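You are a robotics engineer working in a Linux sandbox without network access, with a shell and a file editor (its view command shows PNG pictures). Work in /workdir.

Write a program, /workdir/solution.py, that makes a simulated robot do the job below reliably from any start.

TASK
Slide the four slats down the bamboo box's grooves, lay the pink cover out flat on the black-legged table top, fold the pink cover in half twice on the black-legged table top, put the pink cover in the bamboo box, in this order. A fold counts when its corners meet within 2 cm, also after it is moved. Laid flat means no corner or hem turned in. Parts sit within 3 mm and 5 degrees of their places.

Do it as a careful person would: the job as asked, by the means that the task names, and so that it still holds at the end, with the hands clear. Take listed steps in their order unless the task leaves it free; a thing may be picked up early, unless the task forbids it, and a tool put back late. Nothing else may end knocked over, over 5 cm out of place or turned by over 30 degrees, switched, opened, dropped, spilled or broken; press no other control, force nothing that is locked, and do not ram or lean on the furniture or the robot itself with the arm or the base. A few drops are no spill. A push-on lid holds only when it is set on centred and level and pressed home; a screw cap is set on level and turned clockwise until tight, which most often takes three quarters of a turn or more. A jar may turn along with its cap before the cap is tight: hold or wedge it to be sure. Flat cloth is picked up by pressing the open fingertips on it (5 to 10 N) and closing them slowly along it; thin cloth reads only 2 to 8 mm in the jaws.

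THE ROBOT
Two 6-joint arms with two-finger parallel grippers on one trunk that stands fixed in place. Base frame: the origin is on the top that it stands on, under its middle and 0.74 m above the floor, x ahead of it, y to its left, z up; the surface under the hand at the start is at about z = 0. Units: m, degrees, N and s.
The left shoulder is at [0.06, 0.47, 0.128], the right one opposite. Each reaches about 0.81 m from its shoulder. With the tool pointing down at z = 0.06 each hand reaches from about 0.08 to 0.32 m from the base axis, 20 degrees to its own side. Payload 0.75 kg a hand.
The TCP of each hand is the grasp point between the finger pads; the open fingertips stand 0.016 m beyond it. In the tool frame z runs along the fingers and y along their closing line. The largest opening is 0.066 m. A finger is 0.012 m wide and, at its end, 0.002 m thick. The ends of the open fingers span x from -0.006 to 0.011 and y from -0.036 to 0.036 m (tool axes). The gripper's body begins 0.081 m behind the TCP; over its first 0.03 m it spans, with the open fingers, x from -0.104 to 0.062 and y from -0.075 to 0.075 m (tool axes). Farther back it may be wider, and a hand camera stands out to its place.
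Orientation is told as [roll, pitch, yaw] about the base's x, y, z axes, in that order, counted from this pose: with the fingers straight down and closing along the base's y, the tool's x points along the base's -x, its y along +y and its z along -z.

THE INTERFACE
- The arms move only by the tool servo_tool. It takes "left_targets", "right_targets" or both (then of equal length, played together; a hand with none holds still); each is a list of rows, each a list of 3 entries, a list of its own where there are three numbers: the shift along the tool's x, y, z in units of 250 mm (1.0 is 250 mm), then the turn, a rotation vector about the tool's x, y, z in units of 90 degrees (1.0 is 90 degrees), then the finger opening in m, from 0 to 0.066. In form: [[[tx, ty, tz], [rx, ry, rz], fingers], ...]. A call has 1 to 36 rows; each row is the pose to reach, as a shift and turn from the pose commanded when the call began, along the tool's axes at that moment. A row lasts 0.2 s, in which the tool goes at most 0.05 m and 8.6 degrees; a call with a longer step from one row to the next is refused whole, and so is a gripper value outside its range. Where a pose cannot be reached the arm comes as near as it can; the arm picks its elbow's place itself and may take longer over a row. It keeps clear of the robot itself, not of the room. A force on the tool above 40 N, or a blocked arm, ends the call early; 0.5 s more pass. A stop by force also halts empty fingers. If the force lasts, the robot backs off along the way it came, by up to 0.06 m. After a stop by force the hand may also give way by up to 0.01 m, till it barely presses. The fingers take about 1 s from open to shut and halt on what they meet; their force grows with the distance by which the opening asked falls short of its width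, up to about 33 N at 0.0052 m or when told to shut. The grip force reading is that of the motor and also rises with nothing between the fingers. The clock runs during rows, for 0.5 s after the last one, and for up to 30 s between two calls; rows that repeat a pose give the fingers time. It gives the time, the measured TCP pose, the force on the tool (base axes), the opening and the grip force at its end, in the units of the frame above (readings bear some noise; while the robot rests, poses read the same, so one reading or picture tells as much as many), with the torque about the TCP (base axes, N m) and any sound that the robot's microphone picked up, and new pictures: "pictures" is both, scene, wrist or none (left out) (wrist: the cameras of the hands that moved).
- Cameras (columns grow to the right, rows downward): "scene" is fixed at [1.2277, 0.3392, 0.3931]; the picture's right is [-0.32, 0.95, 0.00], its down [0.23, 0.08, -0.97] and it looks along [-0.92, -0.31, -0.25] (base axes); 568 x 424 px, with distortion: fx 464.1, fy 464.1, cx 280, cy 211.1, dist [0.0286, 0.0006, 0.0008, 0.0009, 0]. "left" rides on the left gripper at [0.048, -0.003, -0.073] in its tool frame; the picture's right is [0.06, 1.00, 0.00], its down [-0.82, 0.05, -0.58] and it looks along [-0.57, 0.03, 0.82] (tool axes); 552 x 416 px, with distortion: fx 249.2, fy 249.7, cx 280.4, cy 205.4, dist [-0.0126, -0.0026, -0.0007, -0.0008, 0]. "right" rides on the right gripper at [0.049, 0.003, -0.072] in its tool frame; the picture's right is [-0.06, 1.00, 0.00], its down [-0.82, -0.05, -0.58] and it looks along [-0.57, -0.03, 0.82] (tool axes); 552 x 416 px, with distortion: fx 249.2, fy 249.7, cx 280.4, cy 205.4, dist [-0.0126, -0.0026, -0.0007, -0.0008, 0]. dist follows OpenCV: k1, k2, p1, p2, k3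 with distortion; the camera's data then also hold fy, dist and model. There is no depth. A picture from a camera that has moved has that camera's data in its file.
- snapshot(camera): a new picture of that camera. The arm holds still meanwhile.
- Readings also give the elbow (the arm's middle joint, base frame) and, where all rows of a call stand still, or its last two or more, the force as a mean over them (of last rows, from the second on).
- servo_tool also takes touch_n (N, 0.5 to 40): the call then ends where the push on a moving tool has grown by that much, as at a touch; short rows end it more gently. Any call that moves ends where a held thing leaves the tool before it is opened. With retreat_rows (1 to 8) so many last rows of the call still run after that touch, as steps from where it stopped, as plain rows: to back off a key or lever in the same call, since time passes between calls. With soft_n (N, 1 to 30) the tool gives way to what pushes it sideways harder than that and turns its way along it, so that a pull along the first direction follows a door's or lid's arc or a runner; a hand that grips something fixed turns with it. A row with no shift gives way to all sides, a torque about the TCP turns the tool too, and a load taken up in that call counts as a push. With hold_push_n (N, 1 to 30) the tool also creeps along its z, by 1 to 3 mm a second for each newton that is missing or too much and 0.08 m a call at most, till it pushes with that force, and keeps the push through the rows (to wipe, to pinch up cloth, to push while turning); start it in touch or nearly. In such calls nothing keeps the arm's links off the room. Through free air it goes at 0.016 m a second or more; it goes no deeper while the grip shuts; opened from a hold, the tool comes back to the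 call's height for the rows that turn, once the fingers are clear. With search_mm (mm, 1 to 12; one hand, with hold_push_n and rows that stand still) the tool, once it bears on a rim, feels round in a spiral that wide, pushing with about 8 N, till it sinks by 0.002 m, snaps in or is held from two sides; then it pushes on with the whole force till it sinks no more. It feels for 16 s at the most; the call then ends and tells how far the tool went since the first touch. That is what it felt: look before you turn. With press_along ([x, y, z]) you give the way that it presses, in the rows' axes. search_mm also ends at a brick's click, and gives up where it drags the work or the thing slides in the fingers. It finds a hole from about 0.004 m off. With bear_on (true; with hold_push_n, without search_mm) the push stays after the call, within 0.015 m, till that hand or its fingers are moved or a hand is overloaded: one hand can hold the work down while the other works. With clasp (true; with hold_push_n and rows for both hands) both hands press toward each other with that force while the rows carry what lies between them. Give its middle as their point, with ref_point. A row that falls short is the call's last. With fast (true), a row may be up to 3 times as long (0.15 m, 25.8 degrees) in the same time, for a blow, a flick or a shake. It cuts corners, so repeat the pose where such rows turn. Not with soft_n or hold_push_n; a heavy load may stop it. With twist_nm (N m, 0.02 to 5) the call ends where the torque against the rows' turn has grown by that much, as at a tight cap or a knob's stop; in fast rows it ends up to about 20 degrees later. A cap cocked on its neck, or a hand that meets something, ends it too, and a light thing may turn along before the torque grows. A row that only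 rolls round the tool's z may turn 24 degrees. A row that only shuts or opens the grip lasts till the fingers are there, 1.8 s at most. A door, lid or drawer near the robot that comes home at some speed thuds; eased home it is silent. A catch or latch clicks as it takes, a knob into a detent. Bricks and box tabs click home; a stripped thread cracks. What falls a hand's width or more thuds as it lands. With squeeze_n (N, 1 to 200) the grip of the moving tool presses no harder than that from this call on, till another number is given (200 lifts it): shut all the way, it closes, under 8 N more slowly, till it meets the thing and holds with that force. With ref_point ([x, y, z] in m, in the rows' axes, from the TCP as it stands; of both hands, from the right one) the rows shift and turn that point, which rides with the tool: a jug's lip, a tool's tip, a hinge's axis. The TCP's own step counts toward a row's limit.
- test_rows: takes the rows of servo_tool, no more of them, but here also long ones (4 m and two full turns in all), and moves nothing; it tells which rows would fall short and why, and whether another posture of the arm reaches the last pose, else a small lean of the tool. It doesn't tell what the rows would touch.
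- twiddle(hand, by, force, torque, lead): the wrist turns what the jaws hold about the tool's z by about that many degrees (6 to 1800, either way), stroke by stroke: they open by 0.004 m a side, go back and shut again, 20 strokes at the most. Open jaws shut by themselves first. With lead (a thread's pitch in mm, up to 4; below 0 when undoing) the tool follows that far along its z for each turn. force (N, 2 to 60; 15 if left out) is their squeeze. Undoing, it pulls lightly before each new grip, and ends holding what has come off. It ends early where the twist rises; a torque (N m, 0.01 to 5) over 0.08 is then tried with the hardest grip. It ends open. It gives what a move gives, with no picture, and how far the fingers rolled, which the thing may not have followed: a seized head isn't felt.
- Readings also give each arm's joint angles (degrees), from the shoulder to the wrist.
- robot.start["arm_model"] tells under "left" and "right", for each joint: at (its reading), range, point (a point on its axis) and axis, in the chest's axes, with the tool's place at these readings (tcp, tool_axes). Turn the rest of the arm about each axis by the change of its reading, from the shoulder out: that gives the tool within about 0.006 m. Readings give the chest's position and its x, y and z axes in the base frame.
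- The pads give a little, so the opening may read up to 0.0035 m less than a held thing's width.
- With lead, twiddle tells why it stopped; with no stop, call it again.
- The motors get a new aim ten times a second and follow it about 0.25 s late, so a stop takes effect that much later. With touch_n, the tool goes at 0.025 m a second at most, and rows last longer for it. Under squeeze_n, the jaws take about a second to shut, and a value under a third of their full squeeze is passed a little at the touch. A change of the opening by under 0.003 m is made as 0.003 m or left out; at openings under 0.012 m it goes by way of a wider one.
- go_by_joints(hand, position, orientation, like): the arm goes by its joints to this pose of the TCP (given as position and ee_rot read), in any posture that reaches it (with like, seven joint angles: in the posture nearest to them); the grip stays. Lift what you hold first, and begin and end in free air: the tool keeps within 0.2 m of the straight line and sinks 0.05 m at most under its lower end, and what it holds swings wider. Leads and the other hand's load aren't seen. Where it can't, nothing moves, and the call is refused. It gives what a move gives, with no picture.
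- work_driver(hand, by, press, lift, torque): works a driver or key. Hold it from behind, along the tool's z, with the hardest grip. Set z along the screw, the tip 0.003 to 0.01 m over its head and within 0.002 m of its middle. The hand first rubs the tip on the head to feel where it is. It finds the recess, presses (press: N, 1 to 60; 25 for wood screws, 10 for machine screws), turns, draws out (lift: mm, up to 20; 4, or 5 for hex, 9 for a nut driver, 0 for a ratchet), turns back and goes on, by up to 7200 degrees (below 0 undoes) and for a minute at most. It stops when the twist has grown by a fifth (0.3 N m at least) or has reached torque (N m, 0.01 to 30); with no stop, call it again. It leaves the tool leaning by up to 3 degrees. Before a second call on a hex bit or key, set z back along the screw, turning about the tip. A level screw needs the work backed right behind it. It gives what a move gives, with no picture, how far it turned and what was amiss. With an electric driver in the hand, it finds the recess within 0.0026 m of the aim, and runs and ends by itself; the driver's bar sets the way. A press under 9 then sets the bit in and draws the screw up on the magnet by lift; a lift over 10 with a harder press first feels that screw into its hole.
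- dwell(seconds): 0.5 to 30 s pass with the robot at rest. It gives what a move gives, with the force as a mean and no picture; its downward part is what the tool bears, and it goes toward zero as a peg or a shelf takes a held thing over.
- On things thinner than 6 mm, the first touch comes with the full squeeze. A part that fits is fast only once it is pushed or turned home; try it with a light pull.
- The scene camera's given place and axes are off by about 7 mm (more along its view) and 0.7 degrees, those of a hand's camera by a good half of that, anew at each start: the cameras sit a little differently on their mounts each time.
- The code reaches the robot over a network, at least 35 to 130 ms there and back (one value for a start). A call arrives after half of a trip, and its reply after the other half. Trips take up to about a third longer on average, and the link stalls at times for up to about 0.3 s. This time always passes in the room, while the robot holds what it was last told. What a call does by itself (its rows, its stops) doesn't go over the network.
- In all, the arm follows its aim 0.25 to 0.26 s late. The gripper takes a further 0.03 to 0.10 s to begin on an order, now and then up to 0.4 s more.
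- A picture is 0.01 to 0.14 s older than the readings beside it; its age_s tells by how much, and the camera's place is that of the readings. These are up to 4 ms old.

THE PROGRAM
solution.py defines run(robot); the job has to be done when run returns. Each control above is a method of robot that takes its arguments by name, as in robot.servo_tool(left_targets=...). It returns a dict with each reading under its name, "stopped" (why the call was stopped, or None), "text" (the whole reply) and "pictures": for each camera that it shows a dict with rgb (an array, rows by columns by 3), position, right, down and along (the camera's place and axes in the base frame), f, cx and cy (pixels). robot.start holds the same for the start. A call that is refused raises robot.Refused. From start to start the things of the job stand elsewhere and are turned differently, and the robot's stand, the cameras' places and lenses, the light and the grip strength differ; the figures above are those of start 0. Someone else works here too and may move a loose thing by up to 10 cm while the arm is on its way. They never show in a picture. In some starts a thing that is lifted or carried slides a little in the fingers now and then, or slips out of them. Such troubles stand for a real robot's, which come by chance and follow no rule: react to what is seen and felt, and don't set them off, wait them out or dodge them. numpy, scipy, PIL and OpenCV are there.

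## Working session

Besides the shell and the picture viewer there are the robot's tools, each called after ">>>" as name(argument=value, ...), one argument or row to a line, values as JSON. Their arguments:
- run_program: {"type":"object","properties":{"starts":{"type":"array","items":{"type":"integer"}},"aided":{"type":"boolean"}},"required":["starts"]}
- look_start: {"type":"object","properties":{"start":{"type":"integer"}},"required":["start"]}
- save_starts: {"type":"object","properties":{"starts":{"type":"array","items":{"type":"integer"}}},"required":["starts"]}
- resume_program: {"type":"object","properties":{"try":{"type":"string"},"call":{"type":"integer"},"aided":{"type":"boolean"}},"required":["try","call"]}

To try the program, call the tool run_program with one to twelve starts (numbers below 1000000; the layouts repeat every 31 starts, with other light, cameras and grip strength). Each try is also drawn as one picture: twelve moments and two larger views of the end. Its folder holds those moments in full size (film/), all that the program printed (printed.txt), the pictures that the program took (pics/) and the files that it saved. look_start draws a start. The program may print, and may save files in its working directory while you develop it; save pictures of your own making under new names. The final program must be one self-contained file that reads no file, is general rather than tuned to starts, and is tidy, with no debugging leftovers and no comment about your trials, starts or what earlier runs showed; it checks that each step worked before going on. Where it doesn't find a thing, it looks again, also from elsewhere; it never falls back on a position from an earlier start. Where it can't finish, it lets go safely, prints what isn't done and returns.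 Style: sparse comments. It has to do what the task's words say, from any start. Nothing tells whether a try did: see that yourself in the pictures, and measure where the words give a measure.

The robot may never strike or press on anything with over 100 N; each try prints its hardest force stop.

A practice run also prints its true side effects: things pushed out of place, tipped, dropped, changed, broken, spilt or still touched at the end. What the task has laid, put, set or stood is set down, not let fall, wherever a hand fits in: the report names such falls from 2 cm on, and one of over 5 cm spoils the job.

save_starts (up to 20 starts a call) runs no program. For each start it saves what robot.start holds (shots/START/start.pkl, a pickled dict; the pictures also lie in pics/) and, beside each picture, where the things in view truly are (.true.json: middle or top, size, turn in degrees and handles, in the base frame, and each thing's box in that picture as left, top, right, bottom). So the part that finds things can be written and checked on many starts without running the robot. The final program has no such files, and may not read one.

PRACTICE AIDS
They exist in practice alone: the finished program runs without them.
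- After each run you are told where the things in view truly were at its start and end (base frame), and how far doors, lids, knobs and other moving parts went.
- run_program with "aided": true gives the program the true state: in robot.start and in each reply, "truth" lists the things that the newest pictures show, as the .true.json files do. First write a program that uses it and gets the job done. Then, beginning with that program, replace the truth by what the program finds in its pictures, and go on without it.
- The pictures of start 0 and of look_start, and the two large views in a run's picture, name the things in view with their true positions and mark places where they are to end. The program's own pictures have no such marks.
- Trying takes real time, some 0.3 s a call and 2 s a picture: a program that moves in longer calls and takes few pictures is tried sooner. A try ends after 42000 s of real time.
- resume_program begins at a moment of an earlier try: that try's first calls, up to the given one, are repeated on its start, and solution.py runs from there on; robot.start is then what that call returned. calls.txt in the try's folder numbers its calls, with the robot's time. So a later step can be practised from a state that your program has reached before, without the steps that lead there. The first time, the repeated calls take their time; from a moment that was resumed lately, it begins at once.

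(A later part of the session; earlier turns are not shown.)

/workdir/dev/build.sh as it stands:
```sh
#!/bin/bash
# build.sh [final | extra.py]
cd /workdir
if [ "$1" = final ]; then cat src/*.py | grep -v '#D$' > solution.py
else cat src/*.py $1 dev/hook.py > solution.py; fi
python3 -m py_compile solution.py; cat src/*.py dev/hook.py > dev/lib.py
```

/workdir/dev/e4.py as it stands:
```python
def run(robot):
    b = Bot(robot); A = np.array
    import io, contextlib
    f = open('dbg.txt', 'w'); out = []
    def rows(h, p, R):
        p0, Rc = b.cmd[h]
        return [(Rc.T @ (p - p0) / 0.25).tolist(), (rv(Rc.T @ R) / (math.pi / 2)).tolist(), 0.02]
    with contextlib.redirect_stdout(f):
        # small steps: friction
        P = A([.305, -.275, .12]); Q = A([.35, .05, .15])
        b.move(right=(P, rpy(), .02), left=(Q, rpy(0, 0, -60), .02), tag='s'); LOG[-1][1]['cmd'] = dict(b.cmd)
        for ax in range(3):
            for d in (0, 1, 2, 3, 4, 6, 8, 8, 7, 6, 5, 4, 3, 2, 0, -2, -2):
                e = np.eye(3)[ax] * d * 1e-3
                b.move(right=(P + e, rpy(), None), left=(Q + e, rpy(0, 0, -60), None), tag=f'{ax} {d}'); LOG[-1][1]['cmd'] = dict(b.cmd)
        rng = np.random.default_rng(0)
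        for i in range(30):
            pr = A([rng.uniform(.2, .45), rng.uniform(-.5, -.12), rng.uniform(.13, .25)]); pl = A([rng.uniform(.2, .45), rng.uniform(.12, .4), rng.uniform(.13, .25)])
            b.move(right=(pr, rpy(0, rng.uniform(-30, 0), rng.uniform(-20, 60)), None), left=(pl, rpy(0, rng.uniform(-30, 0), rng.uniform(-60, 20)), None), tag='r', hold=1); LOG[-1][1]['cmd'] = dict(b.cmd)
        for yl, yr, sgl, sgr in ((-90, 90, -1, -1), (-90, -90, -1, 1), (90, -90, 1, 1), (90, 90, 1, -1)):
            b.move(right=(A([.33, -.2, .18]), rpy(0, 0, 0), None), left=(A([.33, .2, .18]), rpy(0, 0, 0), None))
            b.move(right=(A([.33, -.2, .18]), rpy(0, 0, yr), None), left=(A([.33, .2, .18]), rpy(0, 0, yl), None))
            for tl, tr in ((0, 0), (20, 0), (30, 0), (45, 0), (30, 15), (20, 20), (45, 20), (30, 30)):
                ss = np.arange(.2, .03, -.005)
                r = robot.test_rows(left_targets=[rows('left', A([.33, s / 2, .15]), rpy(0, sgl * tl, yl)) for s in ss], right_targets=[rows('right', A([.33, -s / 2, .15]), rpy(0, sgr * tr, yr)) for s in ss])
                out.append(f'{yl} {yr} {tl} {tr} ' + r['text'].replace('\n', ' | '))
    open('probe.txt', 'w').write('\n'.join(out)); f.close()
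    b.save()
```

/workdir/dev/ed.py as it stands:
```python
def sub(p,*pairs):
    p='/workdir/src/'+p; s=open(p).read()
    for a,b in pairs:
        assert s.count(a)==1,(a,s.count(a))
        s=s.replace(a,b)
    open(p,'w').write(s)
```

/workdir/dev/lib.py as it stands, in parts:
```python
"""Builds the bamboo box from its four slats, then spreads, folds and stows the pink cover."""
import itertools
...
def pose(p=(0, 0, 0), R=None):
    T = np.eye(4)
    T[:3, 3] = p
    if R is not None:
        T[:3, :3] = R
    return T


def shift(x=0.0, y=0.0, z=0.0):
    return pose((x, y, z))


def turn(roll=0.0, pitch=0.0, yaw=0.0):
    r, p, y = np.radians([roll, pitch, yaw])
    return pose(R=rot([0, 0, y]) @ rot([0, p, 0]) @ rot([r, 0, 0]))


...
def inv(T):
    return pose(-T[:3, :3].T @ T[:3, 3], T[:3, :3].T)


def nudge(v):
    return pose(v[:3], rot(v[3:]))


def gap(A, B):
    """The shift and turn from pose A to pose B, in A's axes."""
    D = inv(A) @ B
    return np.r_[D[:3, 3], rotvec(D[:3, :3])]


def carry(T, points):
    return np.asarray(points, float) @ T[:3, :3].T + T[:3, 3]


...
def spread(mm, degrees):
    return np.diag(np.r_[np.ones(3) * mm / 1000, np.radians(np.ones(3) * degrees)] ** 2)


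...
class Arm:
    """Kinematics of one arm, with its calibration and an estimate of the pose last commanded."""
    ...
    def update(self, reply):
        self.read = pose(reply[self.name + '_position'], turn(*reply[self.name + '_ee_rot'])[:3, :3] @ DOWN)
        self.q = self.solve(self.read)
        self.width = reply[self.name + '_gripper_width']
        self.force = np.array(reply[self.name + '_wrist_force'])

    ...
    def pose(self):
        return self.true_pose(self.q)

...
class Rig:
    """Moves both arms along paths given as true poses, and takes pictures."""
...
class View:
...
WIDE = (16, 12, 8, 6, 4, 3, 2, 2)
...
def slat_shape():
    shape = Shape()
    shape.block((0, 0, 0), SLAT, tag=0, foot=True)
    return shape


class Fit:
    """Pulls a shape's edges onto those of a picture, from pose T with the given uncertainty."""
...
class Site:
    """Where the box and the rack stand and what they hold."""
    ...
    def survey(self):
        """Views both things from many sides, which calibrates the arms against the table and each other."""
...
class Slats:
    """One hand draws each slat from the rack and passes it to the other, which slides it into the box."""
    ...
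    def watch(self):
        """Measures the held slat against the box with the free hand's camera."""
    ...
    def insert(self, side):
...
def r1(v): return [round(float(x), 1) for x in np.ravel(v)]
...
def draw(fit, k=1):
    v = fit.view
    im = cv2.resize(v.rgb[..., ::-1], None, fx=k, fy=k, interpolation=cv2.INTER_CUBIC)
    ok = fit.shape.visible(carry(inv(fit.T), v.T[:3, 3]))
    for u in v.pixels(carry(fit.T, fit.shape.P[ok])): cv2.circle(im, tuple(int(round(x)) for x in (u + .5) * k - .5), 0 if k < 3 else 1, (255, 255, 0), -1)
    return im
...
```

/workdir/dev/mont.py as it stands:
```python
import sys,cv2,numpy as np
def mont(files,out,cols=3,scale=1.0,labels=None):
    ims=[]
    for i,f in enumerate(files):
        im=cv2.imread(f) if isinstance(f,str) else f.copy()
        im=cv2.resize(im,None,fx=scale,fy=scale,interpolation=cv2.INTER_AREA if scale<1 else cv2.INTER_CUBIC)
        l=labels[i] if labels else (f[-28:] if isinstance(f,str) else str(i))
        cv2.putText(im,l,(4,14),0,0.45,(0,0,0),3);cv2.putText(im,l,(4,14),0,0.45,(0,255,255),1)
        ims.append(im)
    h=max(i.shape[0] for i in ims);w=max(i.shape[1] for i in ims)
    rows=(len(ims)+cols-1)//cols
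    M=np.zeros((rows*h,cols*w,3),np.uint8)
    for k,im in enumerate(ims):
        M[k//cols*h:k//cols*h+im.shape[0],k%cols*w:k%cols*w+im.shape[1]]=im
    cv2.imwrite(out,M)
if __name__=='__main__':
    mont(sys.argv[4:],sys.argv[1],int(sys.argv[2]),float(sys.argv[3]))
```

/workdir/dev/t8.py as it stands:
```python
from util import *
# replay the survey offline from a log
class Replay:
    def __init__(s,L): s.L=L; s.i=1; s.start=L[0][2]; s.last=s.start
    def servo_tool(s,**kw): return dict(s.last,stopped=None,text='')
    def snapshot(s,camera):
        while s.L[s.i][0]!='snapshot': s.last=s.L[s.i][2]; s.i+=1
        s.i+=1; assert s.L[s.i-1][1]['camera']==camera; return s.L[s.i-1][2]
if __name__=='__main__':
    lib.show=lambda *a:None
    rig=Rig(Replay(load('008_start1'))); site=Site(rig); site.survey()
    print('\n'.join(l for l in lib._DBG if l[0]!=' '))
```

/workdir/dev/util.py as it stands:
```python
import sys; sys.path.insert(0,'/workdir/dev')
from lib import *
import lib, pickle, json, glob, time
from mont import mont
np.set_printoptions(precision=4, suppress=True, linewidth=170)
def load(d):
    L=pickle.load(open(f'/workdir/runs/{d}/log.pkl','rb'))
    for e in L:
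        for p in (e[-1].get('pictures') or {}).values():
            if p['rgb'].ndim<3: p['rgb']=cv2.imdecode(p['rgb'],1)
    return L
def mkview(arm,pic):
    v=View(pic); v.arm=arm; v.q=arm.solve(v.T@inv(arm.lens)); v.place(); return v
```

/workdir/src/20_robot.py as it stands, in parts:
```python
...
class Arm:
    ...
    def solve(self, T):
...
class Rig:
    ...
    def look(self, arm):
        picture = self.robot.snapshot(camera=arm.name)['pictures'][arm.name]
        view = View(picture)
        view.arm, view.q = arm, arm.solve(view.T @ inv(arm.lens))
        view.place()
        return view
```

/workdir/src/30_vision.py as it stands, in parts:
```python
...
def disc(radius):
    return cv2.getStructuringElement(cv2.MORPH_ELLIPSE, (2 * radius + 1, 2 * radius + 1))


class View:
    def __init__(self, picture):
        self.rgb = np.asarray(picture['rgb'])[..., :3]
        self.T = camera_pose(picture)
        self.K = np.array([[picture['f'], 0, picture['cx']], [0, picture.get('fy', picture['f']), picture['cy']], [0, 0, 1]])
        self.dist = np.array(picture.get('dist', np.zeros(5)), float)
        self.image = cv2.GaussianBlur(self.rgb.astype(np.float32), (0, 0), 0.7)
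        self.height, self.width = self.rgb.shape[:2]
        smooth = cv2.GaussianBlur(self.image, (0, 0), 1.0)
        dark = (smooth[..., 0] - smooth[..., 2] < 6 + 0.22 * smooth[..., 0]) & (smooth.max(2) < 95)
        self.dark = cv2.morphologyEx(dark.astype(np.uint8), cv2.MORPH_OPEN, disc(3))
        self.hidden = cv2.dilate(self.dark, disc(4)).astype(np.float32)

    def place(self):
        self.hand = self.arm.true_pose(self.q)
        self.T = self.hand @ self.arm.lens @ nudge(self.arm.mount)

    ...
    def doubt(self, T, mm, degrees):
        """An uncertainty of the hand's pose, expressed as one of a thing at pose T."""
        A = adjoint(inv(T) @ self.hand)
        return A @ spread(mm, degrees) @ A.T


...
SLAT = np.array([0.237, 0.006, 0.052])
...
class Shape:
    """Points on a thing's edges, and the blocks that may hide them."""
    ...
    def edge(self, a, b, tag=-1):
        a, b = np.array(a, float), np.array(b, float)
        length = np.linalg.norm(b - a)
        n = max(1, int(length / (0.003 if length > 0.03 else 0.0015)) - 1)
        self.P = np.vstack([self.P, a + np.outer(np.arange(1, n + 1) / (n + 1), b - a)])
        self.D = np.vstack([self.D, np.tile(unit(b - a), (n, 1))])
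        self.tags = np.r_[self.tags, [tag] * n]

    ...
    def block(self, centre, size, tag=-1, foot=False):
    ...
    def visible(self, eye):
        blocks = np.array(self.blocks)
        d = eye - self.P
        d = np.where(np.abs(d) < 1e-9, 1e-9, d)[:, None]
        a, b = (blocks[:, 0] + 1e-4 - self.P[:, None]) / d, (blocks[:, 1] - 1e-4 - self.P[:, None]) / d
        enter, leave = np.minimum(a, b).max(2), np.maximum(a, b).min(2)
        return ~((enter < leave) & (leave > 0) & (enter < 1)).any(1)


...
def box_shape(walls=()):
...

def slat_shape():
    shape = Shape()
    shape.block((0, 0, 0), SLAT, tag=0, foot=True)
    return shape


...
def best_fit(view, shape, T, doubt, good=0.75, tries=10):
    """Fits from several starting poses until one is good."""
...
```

View /tmp/m.png

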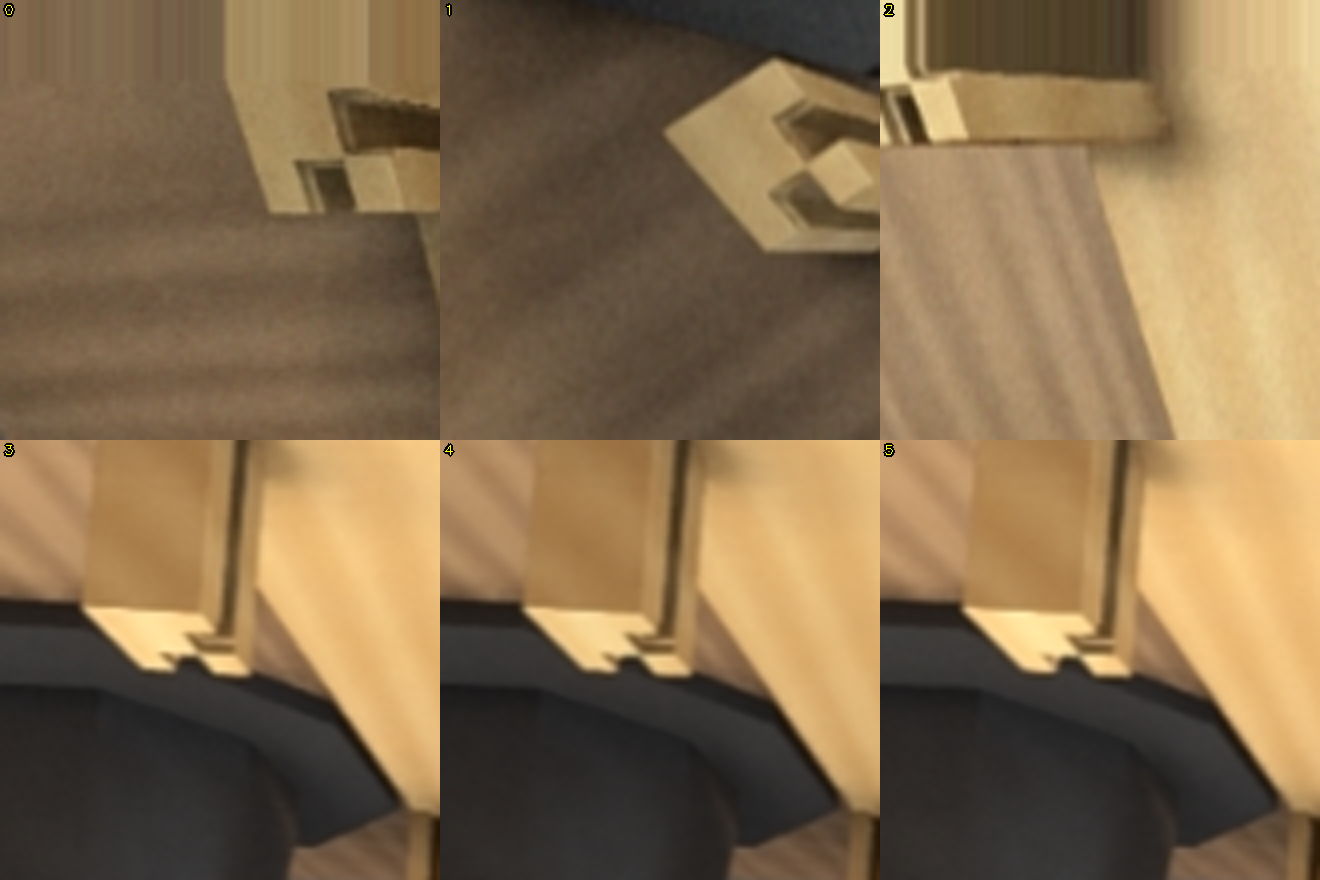

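```bash
cd /workdir/runs; python3 - <<'EOF'
import glob,cv2,sys
sys.path.insert(0,'/workdir/dev')
from mont import mont
ims=[]
for s in (1,2):
    fs=sorted(glob.glob(f'010_start{s}/d_*watch.png'))
    for k in (2,7,12,17): ims.append(cv2.imread(fs[k])[0:230,90:470])
mont(ims,'/tmp/m.png',3,1.5)
EOF
grep -E '^watch' 010_start1/dbg.txt | cut -c1-80 | sed -n '6,15p'
```

```text
watch 0.68 157 [-2.5, -0.0, 3.2] [-0.02  0.08  0.04]
watch 0.7 175 [-0.4, -0.1, -0.1] [-0.02 -0.38  0.02]
watch 0.63 182 [0.5, -0.0, 0.3] [0.03 0.65 0.01]
watch 0.48 188 [0.3, -0.0, -3.2] [-0.04  2.22  0.02]
watch 0.51 199 [-1.1, -0.3, 10.0] [-0.05  0.47  0.03]
watch 0.79 98 [1.9, 0.3, 4.8] [ 0.04  0.9  -0.02]
watch 0.86 72 [0.7, 0.1, 1.3] [ 0.02  0.22 -0.03]
watch 0.62 81 [-0.3, 0.1, 3.0] [ 0.01  1.46 -0.03]
watch 0.36 124 [0.2, 0.0, -0.3] [ 0.01  1.79 -0.03]
watch 0.41 149 [-2.9, -0.2, -2.7] [-0.    1.78 -0.04]
```

View /tmp/m.png

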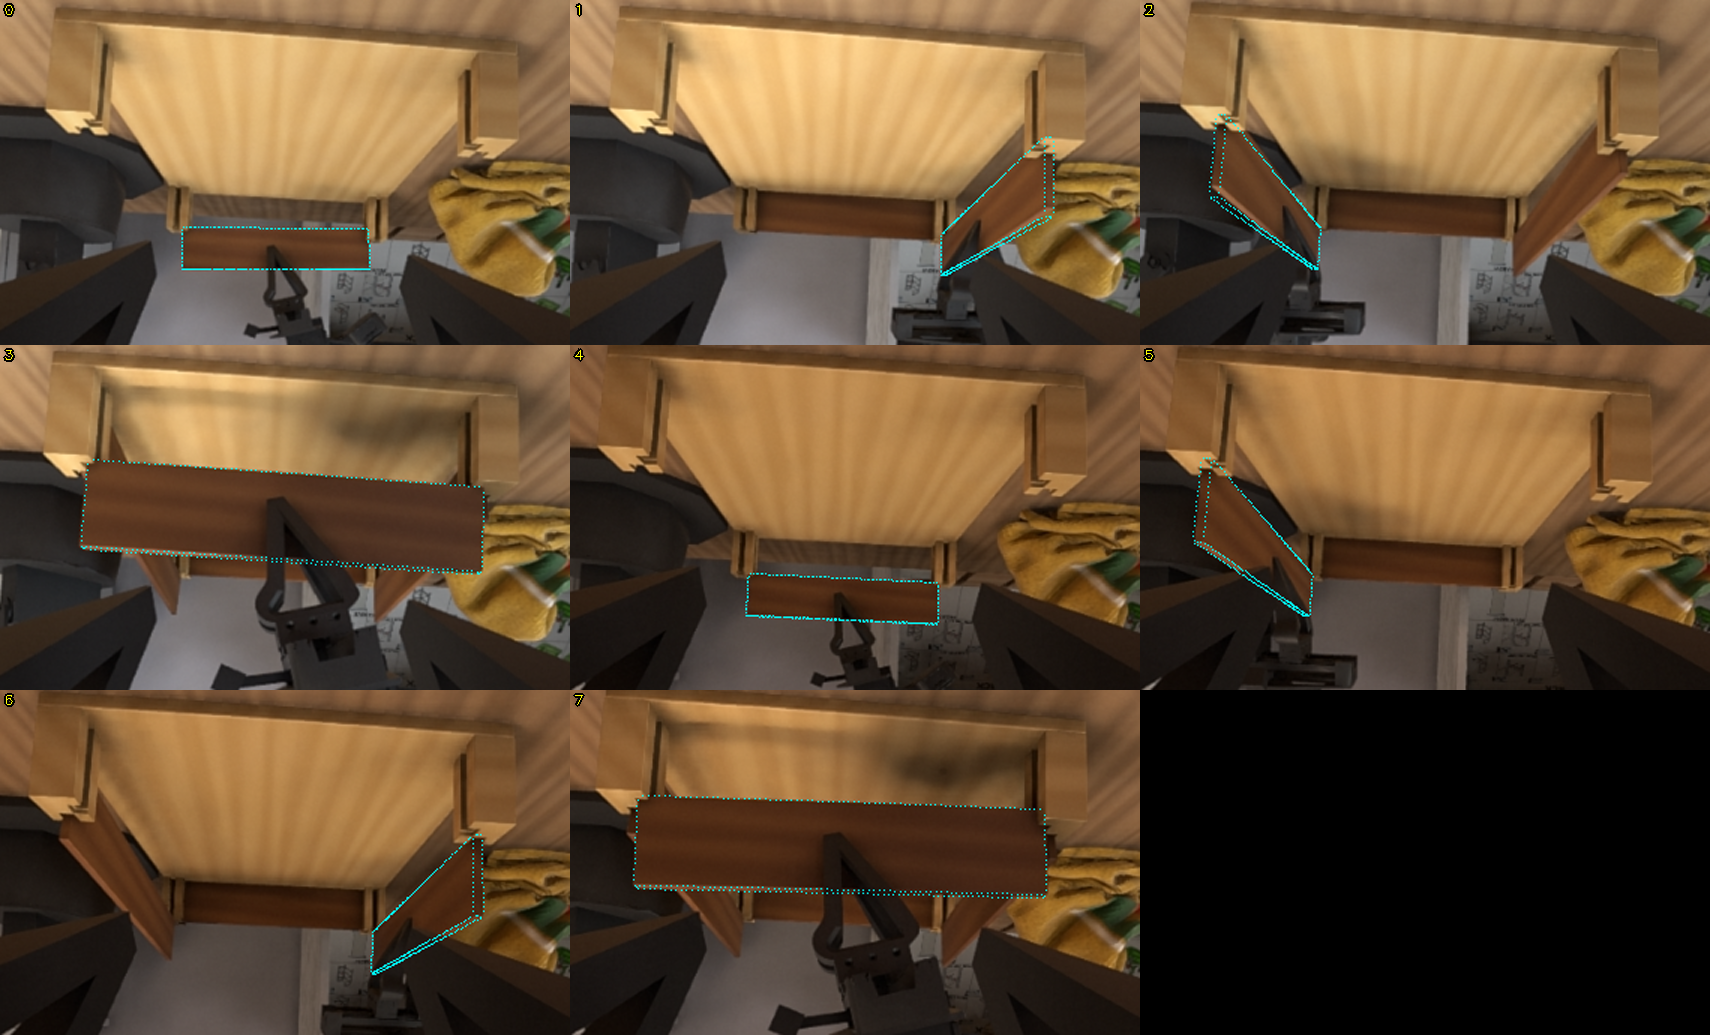

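```bash
cd /workdir/dev; cat > t9.py <<'EOF'
from t8 import *
lib.show=lambda *a:None
for s in (1,2,15,9):
    L=load(f'010_start{s}'); rig=Rig(Replay(L)); site=Site(rig); site.survey()
    pickle.dump(([(a.offsets,a.base,a.mount) for a in rig.arms],site.places),open(f'cal_010_{s}.pkl','wb'))
    lines=open(f'/workdir/runs/010_start{s}/dbg.txt').read().split('\n')
    for k,l in enumerate(lines):
        if l.startswith('pass'):
            i=int(lines[k-1].split()[1]); rig.left.update(L[i-1][2]); g=rig.left.pose@inv(Slats.GIVE); o=[]
            tz=max(t['centre'][2] for t in L[i][2]['truth'] if t['name']=='side slat')
            for gam in (1,1.6,2.2):
                v=mkview(rig.right,L[i][2]['pictures']['right']); v.image=cv2.GaussianBlur((255*(v.rgb/255)**gam).astype(np.float32),(0,0),.7)*(1.6**(gam-1))
                f=Fit(v,slat_shape(),g,spread(4,2),WIDE); o.append(round(f.T[2,3]*1e3-tz*1e3,1))
            print(s,l[:60],'giver',round(g[2,3]*1e3-tz*1e3,1),o)
EOF
python3 t9.py
```

```text
1 pass 0.98 233 [-1.7, 0.8, 0.7] [1.25 0.01 0.15] giver -0.3 [np.float64(1.5), np.float64(1.5), np.float64(1.4)]
1 pass 0.95 231 [-0.7, 0.7, -0.5] [ 1.05 -0.64  0.1 ] giver 0.9 [np.float64(1.4), np.float64(1.4), np.float64(1.3)]
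1 pass 0.97 233 [-4.3, 1.5, 0.4] [ 1.12 -0.55  0.  ] giver -2.0 [np.float64(-0.1), np.float64(-0.2), np.float64(-0.2)]
1 pass 0.95 233 [-4.4, 2.8, 0.2] [0.87 0.11 0.09] giver -3.0 [np.float64(0.2), np.float64(0.2), np.float64(0.1)]
2 pass 0.97 234 [0.9, 1.4, -0.6] [ 1.26 -0.72 -0.17] giver 0.3 [np.float64(0.5), np.float64(0.5), np.float64(0.4)]
2 pass 0.97 236 [0.5, 1.2, -0.4] [ 1.26 -0.61 -0.18] giver 0.3 [np.float64(0.6), np.float64(0.6), np.float64(0.6)]
2 pass 0.95 236 [-1.6, 2.1, 0.3] [ 1.06 -0.24 -0.04] giver -1.8 [np.float64(0.5), np.float64(0.4), np.float64(0.4)]
2 pass 0.99 235 [-1.3, 1.5, -0.2] [ 1.2  -0.99 -0.29] giver -0.3 [np.float64(0.3), np.float64(0.2), np.float64(0.2)]
15 pass 0.9 232 [0.1, 1.8, 0.1] [ 1.13 -0.14  0.09] giver -0.8 [np.float64(0.5), np.float64(0.5), np.float64(0.4)]
15 pass 0.96 230 [-0.4, 1.3, 2.1] [ 0.82 -0.22  0.07] giver -2.5 [np.float64(0.2), np.float64(0.2), np.float64(0.2)]
15 pass 0.99 231 [-1.5, 1.2, 1.1] [ 1.11 -0.19  0.13] giver -0.9 [np.float64(1.2), np.float64(1.2), np.float64(1.2)]
15 pass 1.0 232 [-1.8, 1.7, 0.6] [ 1.08 -0.57 -0.06] giver -1.5 [np.float64(0.1), np.float64(0.0), np.float64(0.0)]
9 pass 0.91 232 [-0.5, 0.7, -0.9] [ 1.01 -0.55 -0.32] giver 0.9 [np.float64(0.8), np.float64(0.7), np.float64(0.5)]
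9 pass 0.97 233 [-2.1, 0.6, -4.6] [ 0.89 -2.88 -0.14] giver 3.9 [np.float64(0.9), np.float64(0.9), np.float64(0.9)]
9 pass 0.99 233 [-1.4, 1.2, -8.1] [ 0.79 -4.65 -0.1 ] giver 6.3 [np.float64(1.3), np.float64(1.2), np.float64(1.1)]
9 pass 0.97 233 [-0.8, 0.6, -4.5] [ 0.99 -3.51 -0.22] giver 4.5 [np.float64(1.5), np.float64(1.5), np.float64(1.5)]
```

```bash
cd /workdir/runs; for s in 1 2 9; do grep -E '^(sight right|own|watch|sight left box)' 010_start$s/dbg.txt | awk '/sight right/{c=0} c<4{print} {c++}' | cut -c1-100 | head -12; echo; done
```

```text
sight right box 0.84 528 0.83 [0.8, -0.1, -0.5] [ 0.   -0.07  0.1 ]
own 0.64 128 [0.0, -0.8, 0.0] [0.   0.   0.41]
sight left box 0.79 870 0.79 [1.5, 0.0, 0.7] [-0.19 -0.16  0.07]
watch 0.98 176 [-0.4, 0.1, 0.7] [ 0.01  0.24 -0.  ]
sight right box 0.8 602 0.8 [0.1, 0.1, 0.3] [ 0.13  0.12 -0.  ]
own 0.86 155 [0.0, -0.7, -0.0] [-0.   -0.    0.47]
sight left box 0.81 946 0.81 [1.5, 0.1, 0.6] [-0.15 -0.22  0.07]
watch 0.68 157 [-2.5, -0.0, 3.2] [-0.02  0.08  0.04]
sight right box 0.82 483 0.58 [-0.7, -1.4, -0.1] [ 0.05  0.16 -0.  ]
own 0.83 124 [0.0, -0.6, 0.0] [-0.   -0.    0.48]
sight left box 0.7 1028 0.7 [1.5, -0.1, 0.2] [-0.03 -0.16  0.03]
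watch 0.79 98 [1.9, 0.3, 4.8] [ 0.04  0.9  -0.02]

sight right box 0.81 490 0.75 [0.2, -0.0, 0.3] [ 0.06 -0.    0.06]
own 0.61 85 [0.0, -0.4, -0.0] [ 0.   -0.    0.29]
sight left box 0.82 816 0.82 [0.9, 0.3, 0.5] [-0.17 -0.18  0.14]
watch 0.0 22 [0.0, -0.0, -0.2] [-0.    0.07 -0.  ]
sight right box 0.6 467 0.46 [-0.1, -0.1, -0.5] [ 0.12 -0.06 -0.21]
own 0.59 145 [-0.0, -0.3, -0.0] [ 0.   -0.   -0.21]
sight left box 0.69 984 0.69 [0.3, 0.7, 0.2] [-0.02 -0.17 -0.04]
watch 0.77 84 [0.1, -0.0, 0.7] [-0.01  0.01  0.02]
sight right box 0.7 662 0.67 [-0.2, -0.1, 0.1] [ 0.01 -0.09 -0.03]
own 0.54 150 [-0.0, -0.4, -0.0] [ 0.   -0.   -0.05]
sight left box 0.7 903 0.7 [0.2, 0.1, 0.1] [-0.04 -0.23  0.05]
watch 0.71 131 [-0.2, -0.2, 4.1] [-0.06  0.54 -0.  ]

sight right box 0.86 533 0.86 [-0.2, -0.0, 0.0] [0.08 0.1  0.04]
own 0.89 56 [-0.0, -0.9, -0.0] [ 0.    0.   -0.06]
sight left box 0.83 829 0.83 [0.0, 0.6, 0.5] [-0.13  0.01  0.1 ]
watch 0.89 74 [-0.3, 0.0, -0.1] [-0.    0.36 -0.  ]
sight right box 0.67 496 0.55 [0.5, 0.1, -0.2] [ 0.05 -0.13 -0.01]
own 0.71 72 [-0.0, -1.0, -0.0] [ 0. -0. -0.]
sight left box 0.71 920 0.71 [0.0, 0.7, -0.4] [ 0.11 -0.07  0.17]
watch 0.69 88 [-1.5, -0.1, 1.2] [ 0.   -0.39 -0.02]
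sight right box 0.65 631 0.6 [0.4, 0.2, -0.0] [0.06 0.06 0.04]
own 0.68 72 [0.0, -1.1, -0.0] [0.   0.   0.02]
sight left box 0.6 1046 0.6 [0.3, 0.7, -0.2] [ 0.05 -0.11  0.18]
watch 0.78 138 [-1.5, 0.1, -3.2] [-0.01 -1.88  0.  ]
```

```bash
cd /workdir/dev; cat > t10.py <<'EOF'
from util import *
ims=[]
for s in (2,9,15):
    L=load(f'010_start{s}')
    lines=open(f'/workdir/runs/010_start{s}/dbg.txt').read().split('\n')
    idx=[int(lines[k-1].split()[1]) for k,l in enumerate(lines) if l.startswith('own')]
    for i,c in ((idx[0]+1,'left'),(idx[1]+1,'left'),(idx[1],'right')):
        v=View(L[i][2]['pictures'][c]); im=v.rgb[...,::-1].copy(); im=(255*(im/255)**.7).astype(np.uint8)
        cv2.drawContours(im,cv2.findContours(v.dark,cv2.RETR_LIST,cv2.CHAIN_APPROX_NONE)[0],-1,(0,255,0)); ims.append(im)
mont(ims,'/tmp/m.png',3,1)
EOF
python3 t10.py
```

```text
(no output)
```

View /tmp/m.png

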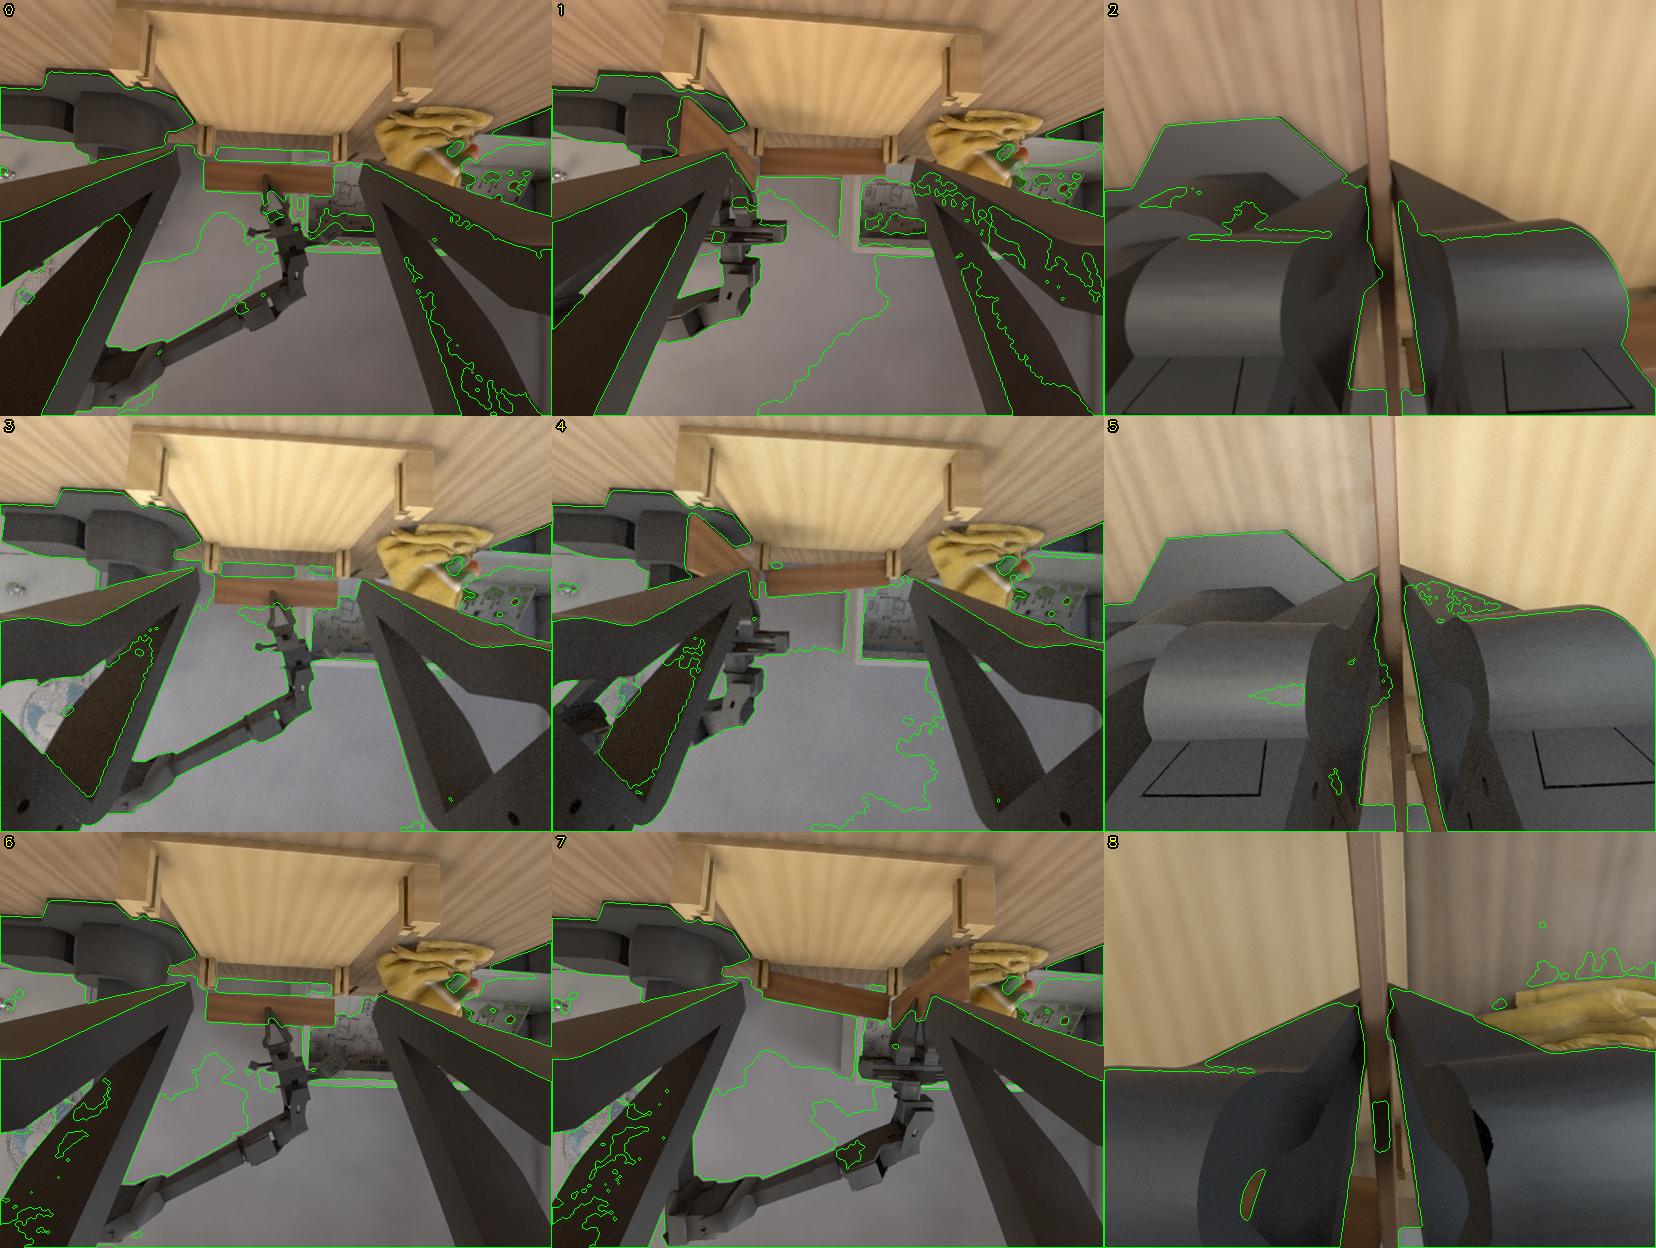

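```bash
cd /workdir/dev; cat > t11.py <<'EOF'
from util import *
FINGER=np.array([(0.007,0,0.017),(-0.007,0,0.017),(0.007,0.003,0.017),(0.0175,0.027,-0.022),(0.02,0.06,-0.028),(0.0,0.1,-0.03),(-0.05,0.1,-0.06),(-0.02,0.002,-0.06)])
def polys(v,w):
    o=[]
    for s in (1,-1):
        P=(FINGER+[0,w/2,0])*[1,s,1]
        C=carry(inv(v.T)@v.hand,P); uv=C[:,:2]/C[:,2:]*v.K[[0,1],[0,1]]+v.K[:2,2]
        o.append(cv2.convexHull(uv.astype(np.int32)))
    return o
ims=[]
for s in (2,9,15):
    L=load(f'010_start{s}'); arms=[Arm(n,L[0][2]) for n in ('left','right')]
    for a,c in zip(arms,pickle.load(open(f'cal_010_{s}.pkl','rb'))[0]): a.offsets,a.base,a.mount=c
    lines=open(f'/workdir/runs/010_start{s}/dbg.txt').read().split('\n')
    idx=[int(lines[k-1].split()[1]) for k,l in enumerate(lines) if l.startswith('own')]
    for i,a,w in ((idx[0]+1,arms[0],.066),(idx[1],arms[1],.005)):
        v=mkview(a,L[i][2]['pictures'][a.name]); im=v.rgb[...,::-1].copy(); im=(255*(im/255)**.7).astype(np.uint8)
        cv2.polylines(im,polys(v,w),True,(0,255,0)); ims.append(im)
mont(ims[::2]+ims[1::2],'/tmp/m.png',3,1)
EOF
python3 t11.py
```

```text
(no output)
```

View /tmp/m.png

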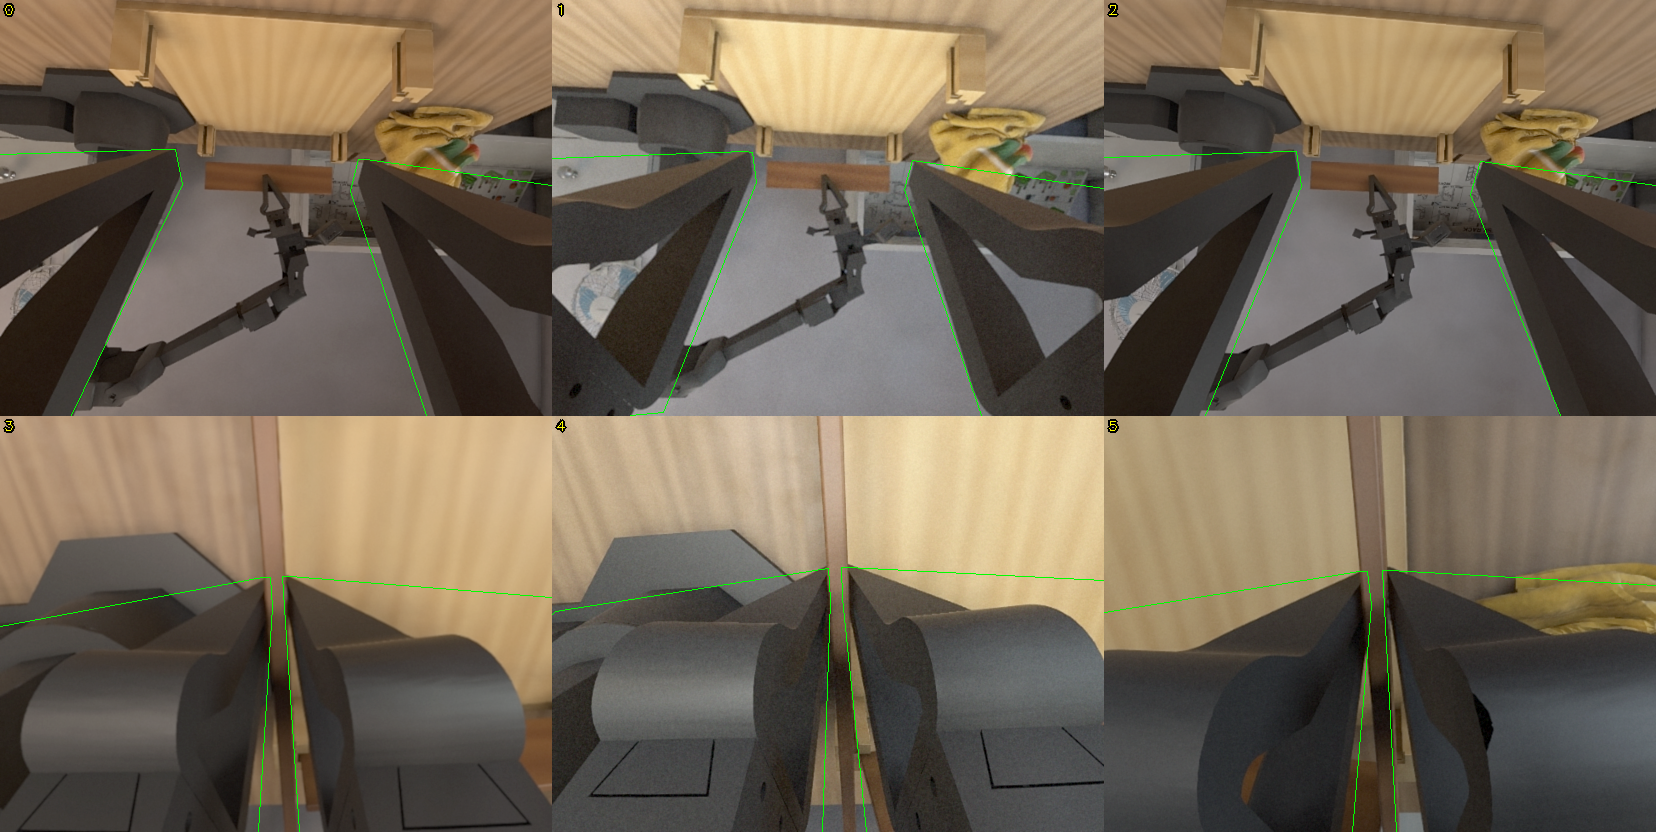

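```bash
cd /workdir && python3 - <<'EOF'
import sys; sys.path.insert(0,'dev')
from ed import sub
sub('30_vision.py',
('''class View:
    def __init__(self, picture):
''','''class View:
    """A picture from a hand's camera, placed by that arm's calibration."""
    FINGER = np.array([(0.007, 0, 0.017), (-0.007, 0, 0.017), (0.007, 0.003, 0.017), (0.013, 0.1, -0.034),
                       (-0.05, 0.1, -0.06), (-0.03, 0.005, -0.07)])

    def __init__(self, picture, arm):
'''),
('''        smooth = cv2.GaussianBlur(self.image, (0, 0), 1.0)
        dark = (smooth[..., 0] - smooth[..., 2] < 6 + 0.22 * smooth[..., 0]) & (smooth.max(2) < 95)
        self.dark = cv2.morphologyEx(dark.astype(np.uint8), cv2.MORPH_OPEN, disc(3))
        self.hidden = cv2.dilate(self.dark, disc(4)).astype(np.float32)
''','''        self.arm, self.q = arm, arm.solve(self.T @ inv(arm.lens))
        self.place()
        self.hidden = np.zeros((self.height, self.width), np.float32)
        for side in (1, -1):
            C = carry(inv(self.T) @ self.hand, (self.FINGER + [0, arm.width / 2, 0]) * [1, side, 1]) @ self.K.T
            cv2.fillConvexPoly(self.hidden, cv2.convexHull((C[:, :2] / C[:, 2:]).astype(np.int32)), 1)
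        self.hidden = cv2.dilate(self.hidden, disc(3))
'''),
('''def slat_shape():
    shape = Shape()
    shape.block((0, 0, 0), SLAT, tag=0, foot=True)
    return shape
''','''def slat_shape(view, T, box=None):
    """The outline of a slat at about pose T, as this view sees it past the posts of a box."""
    shape, eye = Shape(), carry(inv(T), view.T[:3, 3])
    for axis, a, b in itertools.product(range(3), (-1, 1), (-1, 1)):
        middle = np.roll([0, a, b], axis) * SLAT / 2
        if (eye * np.sign(middle) > SLAT / 2).sum() == 1:
            shape.edge(middle - np.eye(3)[axis] * SLAT / 2, middle + np.eye(3)[axis] * SLAT / 2)
    if box is not None:
        posts = box_shape()
        posts.P = carry(inv(box) @ T, shape.P)
        clear = posts.visible(carry(inv(box), view.T[:3, 3]))
        shape.P, shape.D, shape.tags = shape.P[clear], shape.D[clear], shape.tags[clear]
    return shape
'''),
("blocks = np.array(self.blocks)\n","blocks = np.array(self.blocks).reshape(-1, 2, 3)\n"))
sub('20_robot.py',
('''        picture = self.robot.snapshot(camera=arm.name)['pictures'][arm.name]
        view = View(picture)
        view.arm, view.q = arm, arm.solve(view.T @ inv(arm.lens))
        view.place()
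        return view
''','''        return View(self.robot.snapshot(camera=arm.name)['pictures'][arm.name], arm)
'''))
EOF
sed -i 's/v=View(pic); v.arm=arm.*/return View(pic,arm)/' dev/util.py; dev/build.sh; cd dev; cat > t12.py <<'EOF'
from util import *
def fit_held(view,hand,held,box=None):
    pad=inv(held)@shift(z=.008); pad=pose(pad[:3,3]); fits=[]
    shape=slat_shape(view,hand@held,box)
    for ang in np.arange(-9,9.1,1.0):
        T=hand@held@pad@turn(pitch=ang)@inv(pad)
        fits.append(Fit(view,shape,T,spread((1.2,.5,1.2),(.5,.6,.2)),(3,2,2)))
    return max(fits,key=lambda f:f.score),[round(f.score,1) for f in fits]
ims=[]
for s in (1,2,15,9):
    L=load(f'010_start{s}'); arms=[Arm(n,L[0][2]) for n in ('left','right')]; cal,places=pickle.load(open(f'cal_010_{s}.pkl','rb'))
    for a,c in zip(arms,cal): a.offsets,a.base,a.mount=c
    l,r=arms
    lines=open(f'/workdir/runs/010_start{s}/dbg.txt').read().split('\n'); walls=[]; n=0
    for k,t in enumerate(lines):
        if t.startswith('  snap'): i=int(t.split()[1]); j=max(j for j in range(i) if L[j][0]!='snapshot'); [a.update(L[j][2]) for a in arms]
        if t.startswith('sight right'):
            v=View(L[i][2]['pictures']['right'],r); box=best_fit(v,box_shape(walls),places['box'],v.doubt(places['box'],2,.5)).T; n=0
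        if t.startswith('pass'):
            v=View(L[i][2]['pictures']['right'],r); g=l.pose@inv(Slats.GIVE); f=best_fit(v,slat_shape(v,g),g,spread(3,2)); S=f.T
            j=i+1
            while L[j][1]['right_targets'][-1][2]>0: j+=1
            r.update(L[j-1][2]); held=nudge(gap(np.eye(4),inv(r.pose)@S@Slats.TAKE)*[1,0,1,0,1,0])@inv(Slats.TAKE)
        if t.startswith('own'):
            v=View(L[i][2]['pictures']['right'],r); f=Fit(v,slat_shape(v,v.hand@held),v.hand@held,spread((0.01, 1.5, 0.01), (0.01, 0.01, 0.7))); e=gap(v.hand@held,f.T); print(s,'own',round(f.score,2),f.count,r1(e[1]*1e3),round(np.degrees(e[5]),2)); held=inv(v.hand)@f.T
        if t.startswith('watch'):
            n+=1
            if n not in(2,3): continue
            v=View(L[i][2]['pictures']['left'],l); b=best_fit(v,box_shape([]),places['box'],v.doubt(places['box'],2,.5),.65,4)
            hand=b.T@inv(box)@r.pose; f,sc=fit_held(v,hand,held,b.T); E=inv(b.T)@f.T; E0=inv(b.T)@hand@held
            tb=[t['centre'] for t in L[i][2]['truth'] if t['name']=='bamboo box' and 'centre' in t][0]
            tt=min([t for t in L[i][2]['truth'] if t['name']=='side slat'],key=lambda t:np.linalg.norm(np.subtract(t['centre'],f.T[:3,3])))
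            tr=np.subtract(tt['centre'],[tb[0],tb[1],0])
            print('   ',round(b.score,2),round(f.score,2),f.count,'prior',r1((E0[:3,3]-tr)*1e3),'fit',r1((E[:3,3]-tr)*1e3),'tilt',r1(np.degrees(np.arcsin([E0[2,0],E[2,0]]))),tt['tilt'])
            if n==3: ims.append(draw(f)[0:230,90:470])
mont(ims,'/tmp/m.png',4,1.1)
EOF
python3 t12.py
```

```text
1 own 0.87 60 [-0.9] 0.52
    0.76 0.89 194 prior [-2.1, 0.9, -0.6] fit [-1.3, 0.7, -0.6] tilt [0.1, 0.1] 1
    0.76 0.84 185 prior [-2.2, 0.0, -1.1] fit [-1.4, -0.1, -1.3] tilt [0.2, 2.6] 3
1 own 1.0 61 [-0.8] 0.53
    0.66 0.55 154 prior [1.1, 2.2, -2.8] fit [1.1, 1.6, -1.2] tilt [-0.1, -1.2] 0
    0.63 0.71 154 prior [1.0, 2.2, -2.4] fit [1.3, 2.1, -0.6] tilt [-0.1, -2.5] 3
1 own 0.98 61 [-0.8] 0.48
    0.6 0.58 144 prior [1.7, 2.0, -1.9] fit [1.4, 2.4, -1.4] tilt [0.9, 1.9] 0
    0.6 0.52 149 prior [1.9, 2.4, -2.5] fit [1.9, 2.6, -2.6] tilt [0.9, 0.7] 4
1 own 0.9 58 [-0.8] 0.45
    0.44 0.85 193 prior [-1.9, 0.6, -1.2] fit [-0.6, 0.2, 0.2] tilt [0.6, 0.3] 1
    0.42 0.52 190 prior [-1.2, 0.1, -3.4] fit [-0.1, -0.1, -1.8] tilt [-0.1, -1.7] 1
2 own 0.79 76 [-0.2] 0.1
    0.77 0.96 194 prior [-1.9, -0.2, -2.9] fit [-0.7, -0.4, -1.4] tilt [0.2, -0.2] 0
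    0.76 0.86 188 prior [-1.5, -0.6, -2.9] fit [-0.4, -0.8, -1.6] tilt [0.2, -0.3] 0
2 own 0.7 76 [-0.4] 0.11
    0.79 0.78 145 prior [-0.9, 0.7, -0.9] fit [-0.8, -0.4, -0.2] tilt [-0.0, -0.0] 0
    0.7 0.78 143 prior [-1.0, 1.2, -1.8] fit [-1.0, -0.2, 0.2] tilt [0.2, -0.7] 2
2 own 0.68 74 [-0.6] 0.06
    0.66 0.66 136 prior [-1.1, 3.0, -0.8] fit [-0.8, 3.0, 0.7] tilt [0.5, -2.0] 0
    0.61 0.82 131 prior [-1.4, 2.4, -1.8] fit [-1.1, 2.0, 0.3] tilt [0.7, -0.5] 1
2 own 0.88 74 [-0.3] 0.01
    0.42 0.73 194 prior [-3.0, 0.5, 0.0] fit [-2.7, 0.2, 0.9] tilt [0.4, -0.2] 0
    0.5 0.76 188 prior [-3.4, 0.4, 0.1] fit [-3.5, 0.1, 0.9] tilt [0.5, 2.0] 2
15 own 0.82 55 [-0.9] -0.06
    0.74 0.94 194 prior [-1.8, 0.4, -2.3] fit [-1.4, 0.1, -1.2] tilt [-0.0, -0.1] 0
    0.73 0.94 187 prior [-1.3, 0.1, -2.8] fit [-0.8, -0.1, -1.7] tilt [0.5, -0.8] 1
15 own 0.84 58 [-1.0] -0.1
    0.73 0.7 155 prior [1.1, 0.5, -2.2] fit [1.1, -0.5, -0.8] tilt [0.2, 0.2] 0
    0.69 0.62 152 prior [1.5, -0.1, -2.4] fit [1.5, -0.6, -1.3] tilt [0.4, 0.9] 0
15 own 0.93 54 [-1.0] -0.01
    0.71 0.83 126 prior [2.1, 1.8, -0.3] fit [1.6, 1.9, 1.4] tilt [1.1, -0.0] 0
    0.71 0.53 135 prior [1.7, 2.4, -5.6] fit [1.8, 2.4, -6.2] tilt [1.9, 0.7] 1
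15 own 0.81 54 [-1.1] -0.07
    0.42 0.86 194 prior [-1.2, 1.0, 0.2] fit [-0.3, 0.7, 0.7] tilt [0.4, 0.3] 0
    0.44 0.79 191 prior [-1.2, 0.4, -0.8] fit [0.2, 0.1, 0.3] tilt [0.2, 0.8] 1
9 own 0.88 72 [-0.9] -0.07
    0.78 0.88 194 prior [-2.1, 0.0, -0.1] fit [-1.3, -0.0, -1.1] tilt [0.1, 0.1] 0
    0.74 0.77 186 prior [-2.2, 0.6, 0.3] fit [-1.4, 0.6, -0.7] tilt [0.8, 3.6] 4
9 own 0.7 71 [-1.0] 0.08
    0.76 0.81 120 prior [1.3, 2.7, 1.3] fit [1.6, 1.9, 1.0] tilt [-1.1, 0.5] 1
    0.76 0.81 118 prior [1.5, 3.2, 0.6] fit [1.3, 2.7, 1.8] tilt [-0.8, -0.1] 3
9 own 0.49 68 [-0.6] -0.37
    0.71 0.46 125 prior [-0.4, 3.7, 6.8] fit [-0.4, 3.7, 6.8] tilt [-3.2, 5.8] 0
    0.72 0.47 124 prior [0.1, 4.9, 6.2] fit [0.1, 4.8, 6.3] tilt [-2.6, 6.4] 1
9 own 0.91 70 [-0.9] -0.12
    0.46 0.76 194 prior [-2.5, -0.4, 1.0] fit [-2.8, -0.5, 1.5] tilt [-0.5, 0.1] 0
    0.47 0.76 190 prior [-2.5, 0.1, 0.4] fit [-3.2, -0.2, 1.2] tilt [-0.8, -0.0] 0
```

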